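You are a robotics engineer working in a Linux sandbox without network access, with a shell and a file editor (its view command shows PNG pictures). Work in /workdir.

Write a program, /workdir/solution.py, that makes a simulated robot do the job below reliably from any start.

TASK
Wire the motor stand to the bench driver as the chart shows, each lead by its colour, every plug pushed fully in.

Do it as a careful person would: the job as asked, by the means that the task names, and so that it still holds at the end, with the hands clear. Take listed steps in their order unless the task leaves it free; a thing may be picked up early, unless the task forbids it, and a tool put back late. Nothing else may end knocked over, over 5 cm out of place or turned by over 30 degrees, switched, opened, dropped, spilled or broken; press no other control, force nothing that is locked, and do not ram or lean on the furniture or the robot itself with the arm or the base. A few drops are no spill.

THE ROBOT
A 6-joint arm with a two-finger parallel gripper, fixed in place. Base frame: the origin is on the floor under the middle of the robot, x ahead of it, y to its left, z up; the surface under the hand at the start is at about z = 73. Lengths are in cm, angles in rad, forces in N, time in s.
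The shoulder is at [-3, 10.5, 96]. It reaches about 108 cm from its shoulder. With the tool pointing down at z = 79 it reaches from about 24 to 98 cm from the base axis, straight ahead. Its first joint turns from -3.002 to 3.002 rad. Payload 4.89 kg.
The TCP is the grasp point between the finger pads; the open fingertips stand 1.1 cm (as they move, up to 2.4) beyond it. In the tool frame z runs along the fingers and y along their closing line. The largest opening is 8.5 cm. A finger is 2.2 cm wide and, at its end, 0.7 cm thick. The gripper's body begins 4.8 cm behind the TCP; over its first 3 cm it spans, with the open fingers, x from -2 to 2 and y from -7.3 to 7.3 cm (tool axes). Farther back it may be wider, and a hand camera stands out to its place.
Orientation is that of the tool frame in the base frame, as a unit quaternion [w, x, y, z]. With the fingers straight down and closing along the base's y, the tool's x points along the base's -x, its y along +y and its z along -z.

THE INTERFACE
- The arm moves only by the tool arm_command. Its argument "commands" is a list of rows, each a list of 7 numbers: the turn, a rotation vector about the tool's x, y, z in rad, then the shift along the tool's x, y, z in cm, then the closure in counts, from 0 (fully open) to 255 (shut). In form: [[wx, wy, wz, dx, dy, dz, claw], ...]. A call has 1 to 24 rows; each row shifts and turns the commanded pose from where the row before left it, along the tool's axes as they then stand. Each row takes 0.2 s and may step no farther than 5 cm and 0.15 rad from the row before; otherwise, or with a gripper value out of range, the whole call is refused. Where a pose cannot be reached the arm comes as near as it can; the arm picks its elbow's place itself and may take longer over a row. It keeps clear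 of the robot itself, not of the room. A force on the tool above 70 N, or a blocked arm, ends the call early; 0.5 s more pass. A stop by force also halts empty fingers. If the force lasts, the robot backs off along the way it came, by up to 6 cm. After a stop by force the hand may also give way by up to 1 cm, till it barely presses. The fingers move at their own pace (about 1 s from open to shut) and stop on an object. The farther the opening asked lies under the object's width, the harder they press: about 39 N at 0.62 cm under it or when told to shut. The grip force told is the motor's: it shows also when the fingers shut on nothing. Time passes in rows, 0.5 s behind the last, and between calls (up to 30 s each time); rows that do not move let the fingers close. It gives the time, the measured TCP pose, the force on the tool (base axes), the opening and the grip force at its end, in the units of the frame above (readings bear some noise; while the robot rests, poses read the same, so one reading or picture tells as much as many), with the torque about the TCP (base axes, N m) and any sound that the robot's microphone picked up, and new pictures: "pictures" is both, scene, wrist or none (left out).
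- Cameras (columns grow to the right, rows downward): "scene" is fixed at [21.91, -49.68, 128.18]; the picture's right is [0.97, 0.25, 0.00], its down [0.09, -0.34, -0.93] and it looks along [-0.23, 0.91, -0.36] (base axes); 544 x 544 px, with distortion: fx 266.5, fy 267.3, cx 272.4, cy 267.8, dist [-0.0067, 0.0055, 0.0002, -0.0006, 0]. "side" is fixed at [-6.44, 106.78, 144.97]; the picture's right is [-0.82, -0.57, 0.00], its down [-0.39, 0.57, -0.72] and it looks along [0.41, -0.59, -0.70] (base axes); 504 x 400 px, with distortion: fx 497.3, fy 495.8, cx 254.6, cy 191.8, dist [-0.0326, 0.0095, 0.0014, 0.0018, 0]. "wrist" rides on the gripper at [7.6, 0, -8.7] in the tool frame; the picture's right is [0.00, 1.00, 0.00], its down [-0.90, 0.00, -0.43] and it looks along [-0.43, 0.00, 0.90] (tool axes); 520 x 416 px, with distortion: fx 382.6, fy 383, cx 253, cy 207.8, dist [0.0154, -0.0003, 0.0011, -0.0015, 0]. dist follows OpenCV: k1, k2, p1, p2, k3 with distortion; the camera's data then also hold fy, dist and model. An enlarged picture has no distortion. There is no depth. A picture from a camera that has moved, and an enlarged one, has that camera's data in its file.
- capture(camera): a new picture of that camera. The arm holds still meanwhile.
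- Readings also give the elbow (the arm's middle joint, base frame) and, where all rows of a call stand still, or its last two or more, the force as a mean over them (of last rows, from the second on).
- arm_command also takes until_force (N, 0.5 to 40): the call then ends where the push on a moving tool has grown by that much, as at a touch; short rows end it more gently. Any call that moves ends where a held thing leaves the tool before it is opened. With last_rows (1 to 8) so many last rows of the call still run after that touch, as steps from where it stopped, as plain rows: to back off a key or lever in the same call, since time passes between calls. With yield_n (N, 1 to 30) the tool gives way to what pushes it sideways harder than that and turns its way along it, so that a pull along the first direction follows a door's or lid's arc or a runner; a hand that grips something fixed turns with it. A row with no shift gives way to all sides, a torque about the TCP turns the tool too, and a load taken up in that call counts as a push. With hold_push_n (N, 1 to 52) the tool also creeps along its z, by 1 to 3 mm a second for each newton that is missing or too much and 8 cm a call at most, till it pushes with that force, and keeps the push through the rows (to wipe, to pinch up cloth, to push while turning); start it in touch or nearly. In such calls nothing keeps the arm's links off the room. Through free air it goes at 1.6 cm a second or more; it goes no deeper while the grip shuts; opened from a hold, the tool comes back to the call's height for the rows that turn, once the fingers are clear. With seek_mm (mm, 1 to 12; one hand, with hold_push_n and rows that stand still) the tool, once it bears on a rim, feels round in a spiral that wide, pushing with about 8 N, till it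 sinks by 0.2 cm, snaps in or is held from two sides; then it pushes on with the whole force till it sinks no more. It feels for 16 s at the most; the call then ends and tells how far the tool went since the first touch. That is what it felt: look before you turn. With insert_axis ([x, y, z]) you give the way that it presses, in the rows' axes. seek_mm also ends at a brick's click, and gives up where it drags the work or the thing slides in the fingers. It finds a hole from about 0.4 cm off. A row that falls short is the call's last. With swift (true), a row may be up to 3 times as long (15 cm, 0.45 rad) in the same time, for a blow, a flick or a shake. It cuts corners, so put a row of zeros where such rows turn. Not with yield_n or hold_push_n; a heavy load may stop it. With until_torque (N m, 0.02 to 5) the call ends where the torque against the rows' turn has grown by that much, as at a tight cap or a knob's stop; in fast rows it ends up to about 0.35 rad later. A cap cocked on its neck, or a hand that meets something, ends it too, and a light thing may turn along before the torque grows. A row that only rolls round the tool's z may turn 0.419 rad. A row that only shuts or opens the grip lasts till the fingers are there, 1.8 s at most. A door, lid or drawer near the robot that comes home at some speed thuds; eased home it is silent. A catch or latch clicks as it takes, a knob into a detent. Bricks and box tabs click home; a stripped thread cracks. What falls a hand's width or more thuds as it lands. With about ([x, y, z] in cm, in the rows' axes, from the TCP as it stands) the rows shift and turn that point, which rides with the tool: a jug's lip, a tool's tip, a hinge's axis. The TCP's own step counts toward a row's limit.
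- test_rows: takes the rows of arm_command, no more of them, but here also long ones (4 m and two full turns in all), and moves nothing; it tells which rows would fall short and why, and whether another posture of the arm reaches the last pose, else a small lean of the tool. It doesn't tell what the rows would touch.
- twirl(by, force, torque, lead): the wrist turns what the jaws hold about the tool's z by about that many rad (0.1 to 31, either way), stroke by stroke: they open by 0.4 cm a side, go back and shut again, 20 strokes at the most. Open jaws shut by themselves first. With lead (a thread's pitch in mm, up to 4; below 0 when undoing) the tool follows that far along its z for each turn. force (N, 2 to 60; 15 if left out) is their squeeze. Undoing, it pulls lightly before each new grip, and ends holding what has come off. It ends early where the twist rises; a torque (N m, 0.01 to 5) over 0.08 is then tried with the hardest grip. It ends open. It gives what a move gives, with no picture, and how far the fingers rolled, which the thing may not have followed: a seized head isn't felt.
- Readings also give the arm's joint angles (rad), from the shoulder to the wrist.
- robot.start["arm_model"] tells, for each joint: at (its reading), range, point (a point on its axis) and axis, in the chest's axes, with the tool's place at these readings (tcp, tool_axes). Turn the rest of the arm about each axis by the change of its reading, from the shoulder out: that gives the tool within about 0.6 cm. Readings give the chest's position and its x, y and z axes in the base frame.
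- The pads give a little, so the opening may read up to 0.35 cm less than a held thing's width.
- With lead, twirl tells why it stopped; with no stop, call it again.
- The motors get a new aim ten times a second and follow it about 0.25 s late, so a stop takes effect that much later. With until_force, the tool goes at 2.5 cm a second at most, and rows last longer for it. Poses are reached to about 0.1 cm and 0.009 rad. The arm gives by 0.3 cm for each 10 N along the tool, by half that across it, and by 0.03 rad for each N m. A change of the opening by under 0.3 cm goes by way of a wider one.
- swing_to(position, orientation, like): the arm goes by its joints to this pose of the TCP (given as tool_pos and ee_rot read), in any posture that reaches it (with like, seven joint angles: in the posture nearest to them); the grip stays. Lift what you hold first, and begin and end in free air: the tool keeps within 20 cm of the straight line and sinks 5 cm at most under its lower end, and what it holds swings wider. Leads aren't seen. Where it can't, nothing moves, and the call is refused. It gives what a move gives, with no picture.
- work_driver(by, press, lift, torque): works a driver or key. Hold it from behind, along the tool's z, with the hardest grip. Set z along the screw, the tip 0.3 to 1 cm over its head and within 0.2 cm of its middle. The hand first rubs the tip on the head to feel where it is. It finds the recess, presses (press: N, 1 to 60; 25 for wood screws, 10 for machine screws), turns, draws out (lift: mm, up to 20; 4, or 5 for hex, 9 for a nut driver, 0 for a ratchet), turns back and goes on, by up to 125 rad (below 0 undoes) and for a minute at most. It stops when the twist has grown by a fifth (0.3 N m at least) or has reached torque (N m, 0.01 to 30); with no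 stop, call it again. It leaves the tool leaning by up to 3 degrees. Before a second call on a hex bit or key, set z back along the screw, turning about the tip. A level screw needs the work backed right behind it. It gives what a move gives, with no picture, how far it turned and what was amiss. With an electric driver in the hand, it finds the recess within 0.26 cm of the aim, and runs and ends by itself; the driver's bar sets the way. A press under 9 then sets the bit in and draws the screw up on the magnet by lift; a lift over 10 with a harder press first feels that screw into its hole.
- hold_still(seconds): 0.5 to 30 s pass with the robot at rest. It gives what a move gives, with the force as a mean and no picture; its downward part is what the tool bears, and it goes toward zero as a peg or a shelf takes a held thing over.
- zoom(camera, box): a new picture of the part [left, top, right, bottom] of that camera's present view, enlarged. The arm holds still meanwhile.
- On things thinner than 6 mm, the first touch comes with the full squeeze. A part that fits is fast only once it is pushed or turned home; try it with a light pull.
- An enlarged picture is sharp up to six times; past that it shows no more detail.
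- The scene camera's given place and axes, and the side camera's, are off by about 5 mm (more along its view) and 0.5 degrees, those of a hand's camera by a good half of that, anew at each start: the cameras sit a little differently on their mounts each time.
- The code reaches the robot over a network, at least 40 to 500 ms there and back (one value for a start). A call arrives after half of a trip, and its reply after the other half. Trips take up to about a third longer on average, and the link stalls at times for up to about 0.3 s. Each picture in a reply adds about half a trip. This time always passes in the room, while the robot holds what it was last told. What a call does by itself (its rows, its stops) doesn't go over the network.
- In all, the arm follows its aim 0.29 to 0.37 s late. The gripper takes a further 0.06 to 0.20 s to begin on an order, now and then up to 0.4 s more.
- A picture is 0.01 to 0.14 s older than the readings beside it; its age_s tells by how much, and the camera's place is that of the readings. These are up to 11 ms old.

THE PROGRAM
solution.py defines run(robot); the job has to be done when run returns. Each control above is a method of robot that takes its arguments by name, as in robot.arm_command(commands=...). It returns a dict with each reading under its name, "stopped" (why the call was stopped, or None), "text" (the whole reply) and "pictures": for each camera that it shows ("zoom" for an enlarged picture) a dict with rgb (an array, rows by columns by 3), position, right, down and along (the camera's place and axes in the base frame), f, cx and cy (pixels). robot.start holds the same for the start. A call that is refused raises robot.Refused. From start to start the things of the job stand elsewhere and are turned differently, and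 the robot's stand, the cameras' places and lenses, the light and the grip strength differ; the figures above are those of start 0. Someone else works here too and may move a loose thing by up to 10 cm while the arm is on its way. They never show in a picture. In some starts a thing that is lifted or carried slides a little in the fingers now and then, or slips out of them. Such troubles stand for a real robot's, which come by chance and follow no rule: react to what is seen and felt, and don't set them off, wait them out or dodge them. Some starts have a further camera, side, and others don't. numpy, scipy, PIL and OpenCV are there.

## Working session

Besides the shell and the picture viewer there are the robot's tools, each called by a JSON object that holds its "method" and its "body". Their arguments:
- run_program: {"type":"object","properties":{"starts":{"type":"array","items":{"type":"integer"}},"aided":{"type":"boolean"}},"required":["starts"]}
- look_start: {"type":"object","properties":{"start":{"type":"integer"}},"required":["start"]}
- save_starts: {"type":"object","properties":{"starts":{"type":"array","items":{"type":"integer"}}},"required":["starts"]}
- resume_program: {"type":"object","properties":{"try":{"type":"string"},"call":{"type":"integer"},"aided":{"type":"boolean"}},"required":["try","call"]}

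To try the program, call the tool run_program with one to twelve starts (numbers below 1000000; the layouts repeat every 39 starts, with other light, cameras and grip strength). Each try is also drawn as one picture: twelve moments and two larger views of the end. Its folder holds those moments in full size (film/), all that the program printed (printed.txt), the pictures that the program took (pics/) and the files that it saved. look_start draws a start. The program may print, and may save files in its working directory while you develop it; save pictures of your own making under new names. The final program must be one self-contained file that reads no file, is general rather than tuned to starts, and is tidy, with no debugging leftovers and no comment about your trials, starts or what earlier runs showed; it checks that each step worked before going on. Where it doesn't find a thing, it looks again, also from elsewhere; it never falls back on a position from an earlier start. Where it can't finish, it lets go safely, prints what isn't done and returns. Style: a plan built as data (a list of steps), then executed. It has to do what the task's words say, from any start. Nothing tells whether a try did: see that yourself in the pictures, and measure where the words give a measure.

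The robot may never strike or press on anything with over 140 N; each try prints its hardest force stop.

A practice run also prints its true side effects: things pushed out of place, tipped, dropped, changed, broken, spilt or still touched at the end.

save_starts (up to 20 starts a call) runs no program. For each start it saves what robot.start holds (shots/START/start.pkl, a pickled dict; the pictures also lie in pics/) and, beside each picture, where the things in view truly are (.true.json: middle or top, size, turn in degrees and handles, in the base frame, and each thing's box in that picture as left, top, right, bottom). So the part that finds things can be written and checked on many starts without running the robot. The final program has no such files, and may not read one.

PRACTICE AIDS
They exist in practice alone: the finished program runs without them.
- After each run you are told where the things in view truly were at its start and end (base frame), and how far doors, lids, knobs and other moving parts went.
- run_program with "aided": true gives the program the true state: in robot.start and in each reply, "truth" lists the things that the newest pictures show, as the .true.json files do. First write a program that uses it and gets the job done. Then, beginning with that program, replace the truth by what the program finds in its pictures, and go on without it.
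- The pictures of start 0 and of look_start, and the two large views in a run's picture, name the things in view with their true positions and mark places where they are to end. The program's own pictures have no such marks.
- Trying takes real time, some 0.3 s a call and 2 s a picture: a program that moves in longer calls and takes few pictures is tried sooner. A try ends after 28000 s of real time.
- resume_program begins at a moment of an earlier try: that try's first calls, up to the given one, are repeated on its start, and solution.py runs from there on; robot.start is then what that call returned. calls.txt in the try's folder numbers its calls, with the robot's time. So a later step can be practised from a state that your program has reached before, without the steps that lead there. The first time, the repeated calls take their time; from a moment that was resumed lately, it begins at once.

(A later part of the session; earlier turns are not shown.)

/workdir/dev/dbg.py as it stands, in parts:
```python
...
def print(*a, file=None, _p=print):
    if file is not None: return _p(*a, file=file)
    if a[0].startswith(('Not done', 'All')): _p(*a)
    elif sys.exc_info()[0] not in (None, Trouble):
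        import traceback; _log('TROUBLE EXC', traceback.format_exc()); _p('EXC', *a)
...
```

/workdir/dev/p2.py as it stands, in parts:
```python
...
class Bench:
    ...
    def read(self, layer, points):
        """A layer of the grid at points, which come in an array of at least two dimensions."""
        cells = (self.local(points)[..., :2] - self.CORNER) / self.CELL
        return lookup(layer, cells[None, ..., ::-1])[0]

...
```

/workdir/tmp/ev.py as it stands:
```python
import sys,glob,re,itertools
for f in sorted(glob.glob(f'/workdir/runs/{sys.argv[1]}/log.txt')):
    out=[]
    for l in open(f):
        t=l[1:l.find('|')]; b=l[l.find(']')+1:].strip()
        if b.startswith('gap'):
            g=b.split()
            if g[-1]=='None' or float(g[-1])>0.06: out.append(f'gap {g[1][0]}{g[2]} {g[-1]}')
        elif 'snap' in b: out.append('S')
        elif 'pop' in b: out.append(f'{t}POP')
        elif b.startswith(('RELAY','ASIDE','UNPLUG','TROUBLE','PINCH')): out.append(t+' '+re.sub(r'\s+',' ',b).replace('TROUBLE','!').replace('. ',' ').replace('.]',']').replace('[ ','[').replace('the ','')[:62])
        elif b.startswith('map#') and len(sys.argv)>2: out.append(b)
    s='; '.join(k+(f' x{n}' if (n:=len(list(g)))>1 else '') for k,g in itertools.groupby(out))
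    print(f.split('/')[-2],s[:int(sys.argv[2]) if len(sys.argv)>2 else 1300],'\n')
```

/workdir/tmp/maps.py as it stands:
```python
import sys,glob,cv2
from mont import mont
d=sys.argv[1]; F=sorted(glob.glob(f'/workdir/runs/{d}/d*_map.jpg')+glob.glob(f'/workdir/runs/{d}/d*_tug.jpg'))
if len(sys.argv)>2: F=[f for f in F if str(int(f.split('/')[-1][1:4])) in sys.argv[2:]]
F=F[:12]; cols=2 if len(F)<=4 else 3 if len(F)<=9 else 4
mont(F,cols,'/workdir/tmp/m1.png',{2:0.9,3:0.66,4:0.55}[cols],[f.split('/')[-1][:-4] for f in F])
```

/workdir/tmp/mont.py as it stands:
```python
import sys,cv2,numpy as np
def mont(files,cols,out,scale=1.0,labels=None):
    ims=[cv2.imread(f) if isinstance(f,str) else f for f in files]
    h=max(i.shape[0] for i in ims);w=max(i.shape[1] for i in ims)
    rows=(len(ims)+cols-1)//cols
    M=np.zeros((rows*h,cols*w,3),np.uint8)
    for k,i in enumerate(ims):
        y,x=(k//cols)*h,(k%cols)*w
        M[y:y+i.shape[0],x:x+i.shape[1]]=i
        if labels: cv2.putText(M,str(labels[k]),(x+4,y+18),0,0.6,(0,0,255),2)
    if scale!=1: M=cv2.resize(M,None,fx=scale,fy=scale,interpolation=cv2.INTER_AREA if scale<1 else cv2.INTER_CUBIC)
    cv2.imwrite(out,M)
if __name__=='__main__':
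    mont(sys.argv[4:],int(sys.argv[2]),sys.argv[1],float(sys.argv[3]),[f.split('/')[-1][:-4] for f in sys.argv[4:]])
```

{"method": "run_program", "body": {"starts": [202,208,213,217,231,219,233,223,228,215,224,216]}}

```text
start 202: the program ran to its end; ended at 718 s after 259 calls; force stops 0; side effects: none; picture: runs/026_start202/film.png
truly, at the start (base frame, cm): green lead middle [38.4, 46.0, 73.4]; green plug middle [39.2, 65.7, 73.6], turned 147.0 degrees; green plug middle [37.6, 26.3, 73.6], turned 4.0 degrees; grey lead middle [38.4, 55.2, 73.3]; grey plug middle [35.4, 74.6, 73.6], turned 22.0 degrees; grey plug middle [41.0, 35.8, 73.6], turned 168.0 degrees; yellow lead middle [36.0, 39.0, 73.3]; yellow plug middle [36.0, 58.9, 73.6], turned -149.0 degrees; yellow plug middle [36.5, 19.2, 73.6], turned -107.0 degrees; blue lead middle [28.9, 39.5, 73.3]; blue plug middle [27.4, 59.2, 73.6], turned -15.0 degrees; blue plug middle [30.4, 19.8, 73.6], turned -123.0 degrees
truly, at the end (base frame, cm): green lead middle [34.2, 52.3, 74.7]; green plug middle [43.9, 58.5, 77.0], turned -90.0 degrees; green plug middle [43.9, 44.2, 77.0], turned -81.0 degrees; grey lead middle [33.4, 52.4, 75.0]; grey plug middle [43.8, 55.0, 77.0], turned 90.0 degrees; grey plug middle [43.8, 47.7, 77.0], turned -60.0 degrees; yellow lead middle [35.3, 53.1, 75.5]; yellow plug middle [43.9, 65.5, 77.0], turned 91.0 degrees; yellow plug middle [43.9, 40.7, 77.0], turned 91.0 degrees; blue lead middle [35.1, 49.8, 76.1]; blue plug middle [43.9, 62.0, 77.0], turned 76.0 degrees; blue plug middle [43.9, 37.2, 77.0], turned 162.0 degrees; wiring chart middle [64.5, 51.5, 86.3], turned -90.0 degrees
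truly, parts that move: brown spares box right back ear turns from 90 (shut) to 0 (open) degrees: 0 at the start, 0 to 0 on the way, 0 at the end; brown spares box right lid wing turns from 90 (shut) to 0 (open) degrees: 0 at the start, 0 to 0 on the way, 0 at the end; brown spares box right side turns from 90 (shut) to 0 (open) degrees: 0 at the start, 0 to 0 on the way, 0 at the end
All plugs are in.

start 208: the program ran to its end; ended at 707 s after 255 calls; force stops 0; side effects: none; picture: runs/026_start208/film.png
truly, at the start (base frame, cm): green lead middle [39.8, 57.2, 73.3]; green plug middle [40.8, 76.6, 73.6], turned 21.0 degrees; green plug middle [38.6, 37.8, 73.6], turned 15.0 degrees; grey lead middle [29.6, 59.3, 73.3]; grey plug middle [31.5, 78.9, 73.6], turned -33.0 degrees; grey plug middle [27.7, 39.7, 73.6], turned -123.0 degrees; yellow lead middle [40.2, 47.0, 73.5]; yellow plug middle [34.9, 65.8, 73.6], turned -155.0 degrees; yellow plug middle [41.9, 27.3, 73.6], turned 3.0 degrees; blue lead middle [33.4, 47.6, 73.4]; blue plug middle [37.2, 67.0, 73.7], turned 76.0 degrees; blue plug middle [29.9, 28.2, 73.6], turned -22.0 degrees
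truly, at the end (base frame, cm): green lead middle [33.9, 57.4, 74.7]; green plug middle [43.9, 63.5, 77.0], turned 89.0 degrees; green plug middle [43.9, 49.2, 77.0], turned 91.0 degrees; grey lead middle [33.3, 57.5, 75.1]; grey plug middle [43.8, 60.0, 77.0], turned -124.0 degrees; grey plug middle [43.8, 52.7, 77.0], turned -43.0 degrees; yellow lead middle [35.5, 57.5, 75.6]; yellow plug middle [43.9, 70.5, 77.0], turned -90.0 degrees; yellow plug middle [43.9, 45.8, 77.0], turned -91.0 degrees; blue lead middle [35.2, 54.4, 75.7]; blue plug middle [43.9, 67.0, 77.0], turned -89.0 degrees; blue plug middle [43.9, 42.3, 77.0], turned -90.0 degrees; wiring chart middle [64.5, 56.5, 86.3], turned -90.0 degrees
truly, parts that move: brown spares box right back ear turns from 90 (shut) to 0 (open) degrees: 0 at the start, 0 to 0 on the way, 0 at the end; brown spares box right side turns from 90 (shut) to 0 (open) degrees: 0 at the start, 0 to 0 on the way, 0 at the end; brown spares box right lid wing turns from 90 (shut) to 0 (open) degrees: 0 at the start, 0 to 0 on the way, 0 at the end
All plugs are in.

start 213: the program ran to its end; ended at 730 s after 260 calls; force stops 0; side effects: none; picture: runs/026_start213/film.png
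truly, at the start (base frame, cm): green lead middle [46.2, 62.1, 73.3]; green plug middle [45.5, 81.8, 73.6], turned -151.0 degrees; green plug middle [46.9, 42.3, 73.6], turned -132.0 degrees; grey lead middle [35.2, 55.7, 73.3]; grey plug middle [33.5, 75.4, 73.6], turned -23.0 degrees; grey plug middle [36.9, 36.1, 73.6], turned -112.0 degrees; yellow lead middle [44.9, 44.1, 73.3]; yellow plug middle [40.9, 63.5, 73.6], turned -79.0 degrees; yellow plug middle [48.9, 24.7, 73.6], turned -114.0 degrees; blue lead middle [30.3, 55.0, 73.3]; blue plug middle [27.9, 74.6, 73.6], turned -12.0 degrees; blue plug middle [32.8, 35.3, 73.6], turned -120.0 degrees; white dome middle [47.1, -1.0, 83.6], turned -90.0 degrees; ball robot leaflet middle [69.0, -1.0, 86.3], turned -90.0 degrees; ball robot middle [47.1, -1.0, 79.0], turned -90.0 degrees; dead battery middle [42.1, 14.0, 74.4], turned -82.0 degrees
truly, at the end (base frame, cm): green lead middle [38.5, 55.5, 75.0]; green plug middle [48.9, 63.5, 77.0], turned 90.0 degrees; green plug middle [48.9, 49.2, 77.0], turned 91.0 degrees; grey lead middle [38.1, 57.2, 75.2]; grey plug middle [48.8, 60.0, 77.0], turned -121.0 degrees; grey plug middle [48.8, 52.7, 77.0], turned 90.0 degrees; yellow lead middle [40.6, 58.1, 74.8]; yellow plug middle [48.9, 70.5, 77.0], turned 71.0 degrees; yellow plug middle [48.9, 45.7, 77.0], turned 90.0 degrees; blue lead middle [40.2, 54.8, 76.1]; blue plug middle [48.9, 67.0, 77.0], turned -75.0 degrees; blue plug middle [48.9, 42.2, 77.0], turned 140.0 degrees; wiring chart middle [69.4, 55.5, 86.3], turned -90.0 degrees
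truly, parts that move: brown spares box right back ear turns from 90 (shut) to 0 (open) degrees: 0 at the start, 0 to 0 on the way, 0 at the end; brown spares box right lid wing turns from 90 (shut) to 0 (open) degrees: 0 at the start, 0 to 0 on the way, 0 at the end; brown spares box right side turns from 90 (shut) to 0 (open) degrees: 0 at the start, 0 to 0 on the way, 0 at the end; brown spares box right front ear turns from 90 (shut) to 0 (open) degrees: -0 at the start, -0 to -0 on the way, -0 at the end
All plugs are in.

start 217: the program ran to its end; ended at 745 s after 265 calls; force stops 0; side effects: none; picture: runs/026_start217/film.png
truly, at the start (base frame, cm): green lead middle [50.3, 42.5, 73.3]; green plug middle [50.0, 62.3, 73.6], turned -63.0 degrees; green plug middle [49.7, 22.6, 73.6], turned -8.0 degrees; grey lead middle [44.7, 45.0, 73.3]; grey plug middle [46.3, 64.6, 73.6], turned -97.0 degrees; grey plug middle [43.1, 25.3, 73.6], turned -117.0 degrees; yellow lead middle [48.9, 34.2, 73.3]; yellow plug middle [46.4, 53.8, 73.6], turned -95.0 degrees; yellow plug middle [52.4, 14.6, 73.6], turned -125.0 degrees; blue lead middle [32.9, 40.5, 73.3]; blue plug middle [32.5, 60.3, 73.6], turned -18.0 degrees; blue plug middle [33.3, 20.7, 73.6], turned -126.0 degrees; dead battery middle [47.1, 4.0, 74.4], turned -82.0 degrees
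truly, at the end (base frame, cm): green lead middle [43.2, 46.2, 76.3]; green plug middle [53.9, 53.5, 77.0], turned 94.0 degrees; green plug middle [53.9, 39.2, 77.0], turned 90.0 degrees; grey lead middle [43.1, 45.9, 75.4]; grey plug middle [53.8, 50.0, 77.0], turned 90.0 degrees; grey plug middle [53.8, 42.7, 77.0], turned -69.0 degrees; yellow lead middle [45.2, 48.4, 75.8]; yellow plug middle [53.9, 60.5, 77.0], turned 90.0 degrees; yellow plug middle [53.9, 35.8, 77.0], turned 91.0 degrees; blue lead middle [45.1, 44.9, 76.5]; blue plug middle [53.9, 57.0, 77.0], turned -79.0 degrees; blue plug middle [53.9, 32.3, 77.0], turned 66.0 degrees; wiring chart middle [74.5, 46.5, 86.3], turned -90.0 degrees
truly, parts that move: brown spares box right back ear turns from 90 (shut) to 0 (open) degrees: 0 at the start, 0 to 0 on the way, 0 at the end; brown spares box right lid wing turns from 90 (shut) to 0 (open) degrees: 0 at the start, 0 to 0 on the way, 0 at the end; brown spares box right side turns from 90 (shut) to 0 (open) degrees: 0 at the start, 0 to 0 on the way, 0 at the end; brown spares box right front ear turns from 90 (shut) to 0 (open) degrees: -0 at the start, -0 to -0 on the way, -0 at the end
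All plugs are in.

start 231: the program ran to its end; ended at 1212 s after 365 calls; force stops 0; side effects: none; picture: runs/026_start231/film.png
truly, at the start (base frame, cm): green lead middle [48.5, 64.6, 73.5]; green plug middle [49.9, 83.9, 73.6], turned 169.0 degrees; green plug middle [55.6, 47.2, 73.6], turned 129.0 degrees; grey lead middle [49.6, 57.6, 73.5]; grey plug middle [46.2, 76.8, 73.6], turned 174.0 degrees; grey plug middle [57.7, 39.8, 73.6], turned 26.0 degrees; yellow lead middle [51.1, 56.0, 73.3]; yellow plug middle [52.2, 75.5, 73.6], turned -1.0 degrees; yellow plug middle [48.8, 36.5, 73.6], turned -8.0 degrees; blue lead middle [34.0, 68.1, 73.3]; blue plug middle [32.7, 87.9, 73.6], turned -15.0 degrees; blue plug middle [35.2, 48.4, 73.6], turned -124.0 degrees
truly, at the end (base frame, cm): green lead middle [44.0, 65.1, 75.1]; green plug middle [53.9, 73.5, 77.0], turned -90.0 degrees; green plug middle [53.9, 59.3, 77.0], turned -74.0 degrees; grey lead middle [43.1, 65.8, 75.4]; grey plug middle [53.8, 70.0, 77.0], turned -90.0 degrees; grey plug middle [53.8, 62.7, 77.0], turned 102.0 degrees; yellow lead middle [45.2, 67.8, 76.2]; yellow plug middle [53.9, 55.8, 77.0], turned 91.0 degrees; yellow plug middle [53.9, 80.5, 77.0], turned 90.0 degrees; blue lead middle [45.0, 64.7, 76.4]; blue plug middle [53.9, 77.0, 77.0], turned 128.0 degrees; blue plug middle [53.9, 52.2, 77.0], turned -179.0 degrees; wiring chart middle [74.5, 66.5, 86.3], turned -90.0 degrees
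truly, parts that move: brown spares box right back ear turns from 90 (shut) to 0 (open) degrees: 0 at the start, 0 to 0 on the way, 0 at the end; brown spares box right lid wing turns from 90 (shut) to 0 (open) degrees: 0 at the start, 0 to 0 on the way, 0 at the end; brown spares box right side turns from 90 (shut) to 0 (open) degrees: 0 at the start, 0 to 0 on the way, 0 at the end; brown spares box right front ear turns from 90 (shut) to 0 (open) degrees: -0 at the start, -0 to -0 on the way, -0 at the end
All plugs are in.

start 219: the program ran to its end; ended at 635 s after 241 calls; force stops 0; side effects: none; picture: runs/026_start219/film.png
truly, at the start (base frame, cm): green lead middle [34.8, 56.8, 73.5]; green plug middle [37.4, 76.2, 73.6], turned -20.0 degrees; green plug middle [37.1, 37.4, 73.6], turned -167.0 degrees; grey lead middle [32.4, 61.9, 73.3]; grey plug middle [30.6, 81.5, 73.6], turned -37.0 degrees; grey plug middle [34.2, 42.3, 73.6], turned -101.0 degrees; yellow lead middle [30.0, 55.0, 73.3]; yellow plug middle [28.9, 74.8, 73.6], turned -121.0 degrees; yellow plug middle [31.0, 35.3, 73.6], turned -134.0 degrees; blue lead middle [37.9, 48.9, 73.3]; blue plug middle [40.4, 68.5, 73.6], turned 5.0 degrees; blue plug middle [34.7, 29.4, 73.6], turned -17.0 degrees
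truly, at the end (base frame, cm): green lead middle [33.9, 58.0, 75.1]; green plug middle [43.9, 63.5, 77.0], turned 90.0 degrees; green plug middle [43.9, 49.2, 77.0], turned 90.0 degrees; grey lead middle [33.1, 57.2, 75.1]; grey plug middle [43.8, 60.0, 77.0], turned -165.0 degrees; grey plug middle [43.8, 52.7, 77.0], turned -6.0 degrees; yellow lead middle [35.2, 58.0, 75.9]; yellow plug middle [43.9, 70.5, 77.0], turned -91.0 degrees; yellow plug middle [43.9, 45.8, 77.0], turned 12.0 degrees; blue lead middle [35.1, 55.0, 76.1]; blue plug middle [43.9, 67.0, 77.0], turned -77.0 degrees; blue plug middle [43.9, 42.3, 77.0], turned 90.0 degrees; wiring chart middle [64.5, 56.5, 86.3], turned -90.0 degrees
truly, parts that move: brown spares box right lid wing turns from 90 (shut) to 0 (open) degrees: 0 at the start, 0 to 0 on the way, 0 at the end; brown spares box lid turns from 90 (shut) to 0 (open) degrees: -0 at the start, -0 to -0 on the way, -0 at the end; brown spares box lid flap turns from 90 (shut) to 0 (open) degrees: 0 at the start, 0 to 0 on the way, 0 at the end
All plugs are in.

start 233: the program ran to its end; ended at 749 s after 291 calls; force stops 0; side effects: none; picture: runs/026_start233/film.png
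truly, at the start (base frame, cm): green lead middle [42.6, 50.6, 73.3]; green plug middle [41.3, 70.4, 73.6], turned -149.0 degrees; green plug middle [43.9, 30.9, 73.6], turned -131.0 degrees; grey lead middle [34.4, 51.3, 73.3]; grey plug middle [32.0, 70.9, 73.6], turned -21.0 degrees; grey plug middle [36.8, 31.8, 73.6], turned -110.0 degrees; yellow lead middle [28.5, 52.0, 73.3]; yellow plug middle [28.9, 71.8, 73.6], turned -91.0 degrees; yellow plug middle [28.0, 32.2, 73.6], turned -127.0 degrees; blue lead middle [31.0, 44.5, 73.3]; blue plug middle [31.6, 64.3, 73.6], turned -21.0 degrees; blue plug middle [30.5, 24.7, 73.6], turned -129.0 degrees; wiring chart middle [64.5, 56.5, 86.3], turned -90.0 degrees; dead battery middle [37.1, 14.0, 74.4], turned -82.0 degrees
truly, at the end (base frame, cm): green lead middle [34.1, 56.4, 75.2]; green plug middle [43.9, 63.5, 77.0], turned -90.0 degrees; green plug middle [43.9, 49.2, 77.0], turned 90.0 degrees; grey lead middle [32.9, 57.2, 75.7]; grey plug middle [43.8, 60.0, 77.0], turned 161.0 degrees; grey plug middle [43.8, 52.7, 77.0], turned 90.0 degrees; yellow lead middle [35.0, 58.2, 75.8]; yellow plug middle [43.9, 70.5, 77.0], turned -115.0 degrees; yellow plug middle [43.9, 45.8, 77.0], turned -76.0 degrees; blue lead middle [35.2, 54.7, 75.8]; blue plug middle [43.9, 67.0, 77.0], turned -90.0 degrees; blue plug middle [43.9, 42.3, 77.0], turned -90.0 degrees; wiring chart middle [64.5, 56.5, 86.3], turned -90.0 degrees
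truly, parts that move: brown spares box right back ear turns from 90 (shut) to 0 (open) degrees: 0 at the start, 0 to 0 on the way, 0 at the end; brown spares box right side turns from 90 (shut) to 0 (open) degrees: 0 at the start, 0 to 0 on the way, 0 at the end; brown spares box right lid wing turns from 90 (shut) to 0 (open) degrees: 0 at the start, 0 to 0 on the way, 0 at the end
All plugs are in.

start 223: the program ran to its end; ended at 813 s after 279 calls; force stops 0; side effects: none; picture: runs/026_start223/film.png
truly, at the start (base frame, cm): green lead middle [47.9, 63.6, 73.3]; green plug middle [46.9, 83.3, 73.6], turned -150.0 degrees; green plug middle [48.9, 43.8, 73.6], turned -131.0 degrees; grey lead middle [39.6, 59.6, 73.3]; grey plug middle [39.7, 79.3, 73.6], turned -28.0 degrees; grey plug middle [39.5, 39.9, 73.6], turned -118.0 degrees; yellow lead middle [34.8, 61.2, 73.3]; yellow plug middle [33.7, 81.0, 73.6], turned -87.0 degrees; yellow plug middle [36.0, 41.4, 73.6], turned -122.0 degrees; blue lead middle [28.7, 63.7, 73.3]; blue plug middle [29.8, 83.5, 73.6], turned -22.0 degrees; blue plug middle [27.6, 44.0, 73.6], turned -131.0 degrees; dead battery middle [42.1, 24.0, 74.4], turned -82.0 degrees; white dome middle [47.1, 9.0, 83.6], turned -90.0 degrees; ball robot middle [47.1, 9.0, 79.0], turned -90.0 degrees; ball robot leaflet middle [69.0, 9.0, 86.3], turned -90.0 degrees
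truly, at the end (base frame, cm): green lead middle [38.7, 65.3, 75.1]; green plug middle [48.9, 73.5, 77.0], turned -90.0 degrees; green plug middle [48.9, 59.3, 77.0], turned -90.0 degrees; grey lead middle [38.1, 66.9, 74.9]; grey plug middle [48.8, 70.0, 77.0], turned -117.0 degrees; grey plug middle [48.8, 62.8, 77.0], turned -56.0 degrees; yellow lead middle [40.2, 68.2, 75.9]; yellow plug middle [48.8, 80.5, 77.0], turned 84.0 degrees; yellow plug middle [48.9, 55.8, 77.0], turned 112.0 degrees; blue lead middle [40.0, 64.6, 75.9]; blue plug middle [48.8, 77.0, 77.0], turned 12.0 degrees; blue plug middle [48.9, 52.3, 77.0], turned -119.0 degrees; wiring chart middle [69.4, 66.5, 86.3], turned -90.0 degrees
truly, parts that move: brown spares box right back ear turns from 90 (shut) to 0 (open) degrees: 0 at the start, 0 to 0 on the way, 0 at the end; brown spares box right lid wing turns from 90 (shut) to 0 (open) degrees: 0 at the start, 0 to 0 on the way, 0 at the end; brown spares box right side turns from 90 (shut) to 0 (open) degrees: 0 at the start, 0 to 0 on the way, 0 at the end
All plugs are in.

start 228: the program ran to its end; ended at 913 s after 302 calls; force stops 0; side effects: none; picture: runs/026_start228/film.png
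truly, at the start (base frame, cm): green lead middle [50.2, 55.6, 73.3]; green plug middle [50.8, 75.4, 73.6], turned 175.0 degrees; green plug middle [49.7, 35.8, 73.6], turned -172.0 degrees; grey lead middle [53.2, 42.3, 73.3]; grey plug middle [54.0, 62.0, 73.6], turned -40.0 degrees; grey plug middle [53.6, 22.6, 73.6], turned -49.0 degrees; yellow lead middle [40.6, 41.7, 73.3]; yellow plug middle [41.6, 61.4, 73.6], turned -93.0 degrees; yellow plug middle [39.5, 21.9, 73.6], turned -129.0 degrees; blue lead middle [38.0, 47.8, 73.3]; blue plug middle [37.5, 67.6, 73.6], turned -17.0 degrees; blue plug middle [38.5, 28.1, 73.6], turned -126.0 degrees; wiring chart middle [74.4, 51.9, 86.3], turned -90.0 degrees; dead battery middle [47.1, 9.0, 74.4], turned -82.0 degrees
truly, at the end (base frame, cm): green lead middle [44.2, 51.0, 75.4]; green plug middle [53.9, 58.5, 77.0], turned -50.0 degrees; green plug middle [53.9, 44.2, 77.0], turned 90.0 degrees; grey lead middle [43.0, 52.7, 75.8]; grey plug middle [53.8, 55.0, 77.0], turned 113.0 degrees; grey plug middle [53.8, 47.7, 77.0], turned 90.0 degrees; yellow lead middle [45.1, 53.2, 75.6]; yellow plug middle [53.9, 65.5, 77.0], turned -95.0 degrees; yellow plug middle [53.9, 40.8, 77.0], turned 142.0 degrees; blue lead middle [45.0, 50.1, 75.7]; blue plug middle [53.9, 62.0, 77.0], turned 64.0 degrees; blue plug middle [53.9, 37.3, 77.0], turned -161.0 degrees; wiring chart middle [74.4, 51.9, 86.3], turned -90.0 degrees
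truly, parts that move: brown spares box right back ear turns from 90 (shut) to 0 (open) degrees: 0 at the start, 0 to 0 on the way, 0 at the end; brown spares box right lid wing turns from 90 (shut) to 0 (open) degrees: 0 at the start, 0 to 0 on the way, 0 at the end; brown spares box right side turns from 90 (shut) to 0 (open) degrees: 0 at the start, 0 to 0 on the way, 0 at the end
All plugs are in.

start 215: the program ran to its end; ended at 562 s after 222 calls; force stops 0; side effects: none; picture: runs/026_start215/film.png
truly, at the start (base frame, cm): green lead middle [49.4, 50.2, 73.3]; green plug middle [49.4, 69.9, 73.6], turned -174.0 degrees; green plug middle [49.4, 30.4, 73.6], turned 174.0 degrees; grey lead middle [48.9, 49.6, 73.5]; grey plug middle [43.4, 68.4, 73.6], turned 103.0 degrees; grey plug middle [53.3, 30.7, 73.6], turned -163.0 degrees; yellow lead middle [45.8, 62.3, 73.3]; yellow plug middle [50.8, 81.4, 73.6], turned 140.0 degrees; yellow plug middle [40.7, 43.2, 73.6], turned 140.0 degrees; blue lead middle [34.8, 52.9, 73.3]; blue plug middle [36.9, 72.6, 73.6], turned -25.0 degrees; blue plug middle [32.7, 33.2, 73.6], turned -134.0 degrees; dead battery middle [47.1, 14.0, 74.4], turned -82.0 degrees; white dome middle [52.1, -1.0, 83.6], turned -90.0 degrees; ball robot middle [52.1, -1.0, 79.0], turned -90.0 degrees
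truly, at the end (base frame, cm): green lead middle [44.2, 58.1, 75.0]; green plug middle [53.9, 63.5, 77.0], turned -86.0 degrees; green plug middle [53.9, 49.2, 77.0], turned 90.0 degrees; grey lead middle [43.1, 57.0, 75.1]; grey plug middle [53.8, 60.0, 77.0], turned -97.0 degrees; grey plug middle [53.8, 52.7, 77.0], turned -93.0 degrees; yellow lead middle [45.3, 58.5, 75.7]; yellow plug middle [53.9, 70.5, 77.0], turned -105.0 degrees; yellow plug middle [53.9, 45.8, 77.0], turned 90.0 degrees; blue lead middle [45.1, 54.6, 76.0]; blue plug middle [53.9, 67.0, 77.0], turned 46.0 degrees; blue plug middle [53.9, 42.3, 77.0], turned -32.0 degrees; wiring chart middle [74.1, 57.0, 86.3], turned -88.0 degrees
truly, parts that move: brown spares box right back ear turns from 90 (shut) to 0 (open) degrees: 0 at the start, 0 to 0 on the way, 0 at the end; brown spares box right lid wing turns from 90 (shut) to 0 (open) degrees: 0 at the start, 0 to 0 on the way, 0 at the end; brown spares box right side turns from 90 (shut) to 0 (open) degrees: 0 at the start, 0 to 0 on the way, 0 at the end
All plugs are in.

start 224: the program ran to its end; ended at 811 s after 264 calls; force stops 0; side effects: none; picture: runs/026_start224/film.png
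truly, at the start (base frame, cm): green lead middle [44.8, 46.9, 73.5]; green plug middle [43.0, 66.1, 73.6], turned -159.0 degrees; green plug middle [39.8, 28.2, 73.6], turned 10.0 degrees; grey lead middle [47.8, 42.3, 73.3]; grey plug middle [46.5, 61.9, 73.6], turned -86.0 degrees; grey plug middle [50.2, 22.7, 73.6], turned -71.0 degrees; yellow lead middle [44.1, 32.4, 73.3]; yellow plug middle [39.8, 51.6, 73.6], turned -3.0 degrees; yellow plug middle [48.0, 13.0, 73.6], turned 170.0 degrees; blue lead middle [29.0, 47.5, 73.3]; blue plug middle [27.8, 67.3, 73.6], turned -15.0 degrees; blue plug middle [30.3, 27.7, 73.6], turned -124.0 degrees; wiring chart middle [69.5, 46.5, 86.3], turned -90.0 degrees
truly, at the end (base frame, cm): green lead middle [39.0, 48.2, 75.2]; green plug middle [48.9, 53.5, 77.0], turned -173.0 degrees; green plug middle [48.9, 39.2, 77.0], turned 90.0 degrees; grey lead middle [38.2, 47.6, 75.1]; grey plug middle [48.8, 50.0, 77.0], turned -98.0 degrees; grey plug middle [48.8, 42.7, 77.0], turned 92.0 degrees; yellow lead middle [40.4, 48.4, 75.4]; yellow plug middle [48.9, 60.5, 77.0], turned 90.0 degrees; yellow plug middle [48.9, 35.7, 77.0], turned 90.0 degrees; blue lead middle [40.2, 44.9, 76.1]; blue plug middle [48.9, 57.0, 77.0], turned -56.0 degrees; blue plug middle [48.9, 32.2, 77.0], turned -168.0 degrees; wiring chart middle [69.5, 46.5, 86.3], turned -90.0 degrees
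truly, parts that move: brown spares box right back ear turns from 90 (shut) to 0 (open) degrees: 0 at the start, 0 to 0 on the way, 0 at the end; brown spares box right lid wing turns from 90 (shut) to 0 (open) degrees: 0 at the start, 0 to 0 on the way, 0 at the end; brown spares box right side turns from 90 (shut) to 0 (open) degrees: 0 at the start, 0 to 0 on the way, 0 at the end; brown spares box right front ear turns from 90 (shut) to 0 (open) degrees: -0 at the start, -0 to -0 on the way, -0 at the end
All plugs are in.

start 216: the program ran to its end; ended at 645 s after 247 calls; force stops 0; side effects: none; picture: runs/026_start216/film.png
truly, at the start (base frame, cm): green lead middle [43.0, 46.5, 73.3]; green plug middle [43.4, 66.3, 73.6], turned -177.0 degrees; green plug middle [44.6, 26.8, 73.6], turned -125.0 degrees; grey lead middle [40.2, 54.4, 73.3]; grey plug middle [40.9, 74.1, 73.6], turned -45.0 degrees; grey plug middle [39.8, 34.7, 73.6], turned -111.0 degrees; yellow lead middle [34.1, 45.6, 73.3]; yellow plug middle [31.5, 65.3, 73.6], turned -83.0 degrees; yellow plug middle [36.7, 26.0, 73.6], turned -118.0 degrees; blue lead middle [26.9, 56.9, 73.3]; blue plug middle [30.5, 76.3, 73.6], turned -29.0 degrees; blue plug middle [23.3, 37.4, 73.6], turned -138.0 degrees
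truly, at the end (base frame, cm): green lead middle [33.5, 51.0, 74.9]; green plug middle [43.9, 58.5, 77.0], turned 100.0 degrees; green plug middle [43.9, 44.3, 77.0], turned -70.0 degrees; grey lead middle [33.0, 52.1, 75.1]; grey plug middle [43.8, 55.0, 77.0], turned 120.0 degrees; grey plug middle [43.8, 47.8, 77.0], turned 90.0 degrees; yellow lead middle [35.6, 53.0, 74.8]; yellow plug middle [43.9, 65.5, 77.0], turned 80.0 degrees; yellow plug middle [43.9, 40.8, 77.0], turned -34.0 degrees; blue lead middle [35.1, 49.7, 76.0]; blue plug middle [43.9, 62.0, 77.0], turned 25.0 degrees; blue plug middle [43.9, 37.3, 77.0], turned 47.0 degrees; wiring chart middle [64.5, 51.5, 86.3], turned -90.0 degrees
truly, parts that move: brown spares box right lid wing turns from 90 (shut) to 0 (open) degrees: 0 at the start, 0 to 0 on the way, 0 at the end
All plugs are in.
```

```bash
cd /workdir/tmp; python3 ev.py '026_*'; grep -h "peak MB" ../runs/026_*/log.txt | awk '{printf "%s ", $NF}'; echo; grep "map#\|RELAY\|TROUBLE\|ASIDE" ../runs/026_start231/log.txt | head -24 | cut -c1-165
```

```text
026_start202 43 RELAY grey from [-9 20] landing [-18 -18] rest [-8 19] 1.4s; 130 RELAY yellow from [-8 -33] landing [-14 11] rest [-11 -27] 0.6; S x8 

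026_start208 44 RELAY yellow from [-3 -30] landing [-17 15] rest [-10 -23] 4.8; S x2; 269 ASIDE green [-4 17]; S x6 

026_start213 44 RELAY green from [-4 22] landing [-9 -16] rest [-14 22] 1.7s; 130 RELAY yellow from [-1 -32] landing [-8 11] rest [-5 -27] 0.7s; S x8 

026_start215 S x8 

026_start216 45 RELAY green from [0 -25] landing [-9 18] rest [-13 -20] 0.5s; S x8 

026_start217 44 RELAY green from [-5 -24] landing [-15 16] rest [-16 -22] 0.6s; 132 RELAY yellow from [-3 -32] landing [-12 20] rest [-9 -18] 0.6s; S x8 

026_start219 42 RELAY blue from [-10 -28] landing [-17 11] rest [-18 -27] 1.4s; S x8 

026_start223 48 RELAY green from [-1 -23] landing [-18 -0] rest [-0 -34] 6.1s; 136 RELAY green from [-0 -34] landing [-18 6] rest [-0 -28] 0.9s; gap dANGLE 0.17; S x8 

026_start224 50 RELAY grey from [0 -24] landing [-16 21] rest [-13 -17] 0.8s; 146 RELAY yellow from [-2 -34] landing [-11 11] rest [0 -26] 0.5s; S x8 

026_start228 47 RELAY grey from [-1 -30] landing [-9 15] rest [-10 -23] 6.4s; 142 RELAY yellow from [-13 7] landing [-13 -17] rest [-14 21] 0.7s; 228 RELAY green from [-4 21] landing [-6 -23] rest [-7 15] 0.7s; S x4; gap dU 0.37; S x4 

026_start231 50 RELAY green from [-5 14] landing [-15 -22] rest [-16 16] 5.0s; 145 RELAY yellow from [-6 -31] landing [-12 -12] rest [-3 -42] 0.5; 229 RELAY yellow from [-3 -43] landing [-8 -10] rest [-12 -41] 0.5; 318 RELAY yellow from [-12 -41] landing [-18 2] rest [-7 -35] 0.6s; 410 RELAY yellow from [-7 -35] landing [-9 -12] rest [-3 -42] 0.6s; S x2; gap dANGLE 0.16; 663 RELAY yellow from [-15 -13] landing [-5 -24] rest [-14 13] 0.8; S x5; gap dV 0.14; S 

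026_start233 40 RELAY green from [-1 -26] landing [-8 14] rest [-5 -24] 0.7s; 124 RELAY blue from [-14 -32] landing [-19 10] rest [-12 -28] 0.5s; S x2; gap dW 0.27; S x6 

306 322 301 305 299 312 303 315 315 321 355 306 
[37|47] map#1 grey[4,-29] grey[-8,9]h gree[1,-22]G gree[-4,16] yell[-6,-33] yell[-3,8]G blue[-22,20] blue[-19,-21]
[50|69] RELAY green from [-5. 14.] landing [-15. -22.] rest [-16.  16.] 5.0s
[134|205] map#3 grey[-12,-2] grey[-1,-26] gree[-16,19] gree[-16,-22] yell[-6,-33] yell[-2,8]G blue[-22,20] blue[-19,-21]h
[145|212] RELAY yellow from [ -6. -31.] landing [-12. -12.] rest [ -3. -42.] 0.5s
[218|272] map#5 grey[-12,-2] grey[-1,-17] gree[-16,19] gree[-16,-22]h yell[-2,-45] yell[-13,-6] blue[-19,-21] blue[-22,20]
[229|278] RELAY yellow from [ -3. -43.] landing [ -8. -10.] rest [-12. -41.] 0.5s
[307|339] map#7 grey[-12,-2]h grey[-1,-17] gree[-16,19] gree[-16,-22]h yell[-12,-43] yell[-8,-2] blue[-22,20] blue[-19,-21]
[318|346] RELAY yellow from [-12. -41.] landing [-18.   2.] rest [ -7. -35.] 0.6s
[399|407] map#9 grey[-1,-17] grey[-12,-2] gree[-16,19] gree[-16,-22]h yell[-6,-37] yell[-17,2] blue[-22,21] blue[-19,-21]
[410|413] RELAY yellow from [ -7. -35.] landing [ -9. -12.] rest [ -3. -42.] 0.6s
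[485|477] map#11 grey[-12,-2]h grey[-1,-17]h gree[-16,19] gree[-16,-22]h yell[-3,-44] yell[-10,-5] blue[-22,21] blue[-19,-21]
[561|551] map#15 grey[-13,-1]h gree[-16,19] gree[-13,-22] yell[-6,-5] yell[-6,-23] blue[-22,20] blue[-19,-21]
[651|626] map#20 gree[-17,17] gree[-15,-7]h yell[-16,-14] yell[-1,-2]G blue[-22,20] blue[-19,-21]
[663|634] RELAY yellow from [-15. -13.] landing [ -5. -24.] rest [-14.  13.] 0.8s
[739|709] map#22 gree[-17,18]h gree[-16,-11]h yell[-7,-24] yell[-14,14] blue[-22,21] blue[-19,-21]
[812|765] map#26 gree[-9,11] yell[-7,-24] yell[-14,14] blue[-22,20] blue[-19,-21]
[882|813] map#30 yell[-7,-24] yell[-14,14] blue[-22,21] blue[-19,-21]
[951|863] map#34 yell[-8,-19] blue[-22,20] blue[-19,-21]
[1017|912] map#38 blue[-22,20] blue[-19,-21]
[1123|979] map#43 blue[-20,-18]
```

```bash
cd /workdir/tmp; cat > land.py <<'E'
import re,glob,sys,numpy as np
R=[]
for pat in sys.argv[1:]:
  for d in sorted(glob.glob('/workdir/runs/'+pat)):
    if d.endswith('018_start24'): continue
    L=open(d+'/log.txt').read().split('\n')
    for i,l in enumerate(L):
        m=re.search(r'RELAY (\w+) from \[(.*?)\] landing \[(.*?)\] rest \[(.*?)\]',l)
        if not m: continue
        f,la,r=(np.array(m[k].split(),float) for k in (2,3,4))
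        nx=next((x for x in L[i+1:] if 'map#' in x or 'TROUBLE' in x),'')
        P=[np.array([int(a),int(b)]) for c,a,b in re.findall(r'(\w{4})\[(-?\d+),(-?\d+)\]',nx) if c==m[1][:4]]
        if len(P)<2: R.append((0,d[-9:],'?',nx[:60])); continue
        p=max(P,key=lambda p:np.linalg.norm(p-r)); u=(la-r)/np.linalg.norm(la-r)
        R.append((round(np.linalg.norm(la-r)),d[-9:],'along %.0f aside %.0f'%((p-r)@u,(p-r)@[-u[1],u[0]]),'r=%.2f'%np.linalg.norm(p/[20,12])))
for s,T in (('short',[r for r in R if 0<r[0]<35]),('long',[r for r in R if r[0]>=35]),('?',[r for r in R if r[0]==0])):
    print(s,len(T)); print('; '.join(' '.join(map(str,r[2:])).replace('along ','').replace(' aside ','/') for r in T))
E
python3 land.py '018_*' '022_*' '025_*' '026_*'
```

```text
short 3
37/-1 r=0.82; 39/1 r=0.43; 38/-0 r=0.65
long 58
39/0 r=1.83; 39/1 r=1.42; 39/-1 r=1.81; 39/1 r=1.75; 39/0 r=1.09; 39/0 r=1.41; 39/0 r=1.63; 38/-1 r=1.96; 39/0 r=0.41; 38/1 r=1.78; 39/1 r=1.80; 39/0 r=1.74; 39/0 r=1.56; 39/0 r=0.91; 38/3 r=1.78; 39/-0 r=1.71; 39/-0 r=2.02; 39/-1 r=1.81; 38/1 r=1.68; 38/0 r=0.90; 39/1 r=1.23; 39/0 r=1.68; 39/0 r=1.83; 35/-2 r=1.43; 39/-1 r=1.17; 39/-1 r=0.94; 39/-2 r=1.96; 39/0 r=1.65; 39/1 r=1.34; 39/1 r=1.75; 25/3 r=0.77; 29/4 r=1.16; 39/1 r=1.75; 39/-1 r=1.73; 39/1 r=1.25; 39/1 r=1.47; 39/1 r=1.68; 39/1 r=1.80; 39/-0 r=1.22; 36/-0 r=1.28; 39/-0 r=1.49; 39/-0 r=1.08; 39/0 r=1.65; 39/0 r=1.60; 39/1 r=1.87; 39/0 r=1.31; 39/-0 r=0.90; 39/-1 r=1.03; 39/-0 r=2.00; 39/0 r=1.07; 39/1 r=1.42; 39/-1 r=1.66; 39/1 r=2.02; 38/-1 r=2.00; 38/-1 r=0.87; 38/-2 r=2.03; 39/1 r=1.33; 38/-1 r=1.23
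? 2
? [70|111] TROUBLE the plug slipped out; ? [556|756] TROUBLE the plug slipped out
```

```bash
cd /workdir/dev; cat t11.py | head -30; cd ../tmp; python3 maps.py 026_start231 1 3 11
```

```text
from lib import *
class R:
    start=pickle.load(open('../shots/0/start.pkl','rb'))
ims=[];lab=[]
for f in sys.argv[1:]:
    D=load(f'../runs/{f}.pkz'); j=Job(R); j.hand.opening=ASTRIDE; b=j.bench=D['bench']; t=time.time(); ov=j.overview=b.overlook(D['views']); marks=[]; L=b.local
    for c in COLOURS:
        P=ov.plugs(c)[:2-sum(v==c for v in b.seated.values())]; G=[j.plug_grasp(p,ov) for p in P]
        for p,g in zip(P,G): marks.append((p,('G' if j.plug_grasp(p) is None else 'X' if g is None else ('' if g.true else 'o') + 'n' * (g.opening < ASTRIDE) + 'h' * int(g.pose.position[2] - b.z > 2.85)),(255,255,0)))
    ims.append(draw(ov,marks)[20:,100:780]); lab.append(f'{f} {time.time()-t:.1f}s')
mont(ims,3,'../tmp/m1.png',0.8,lab)
```

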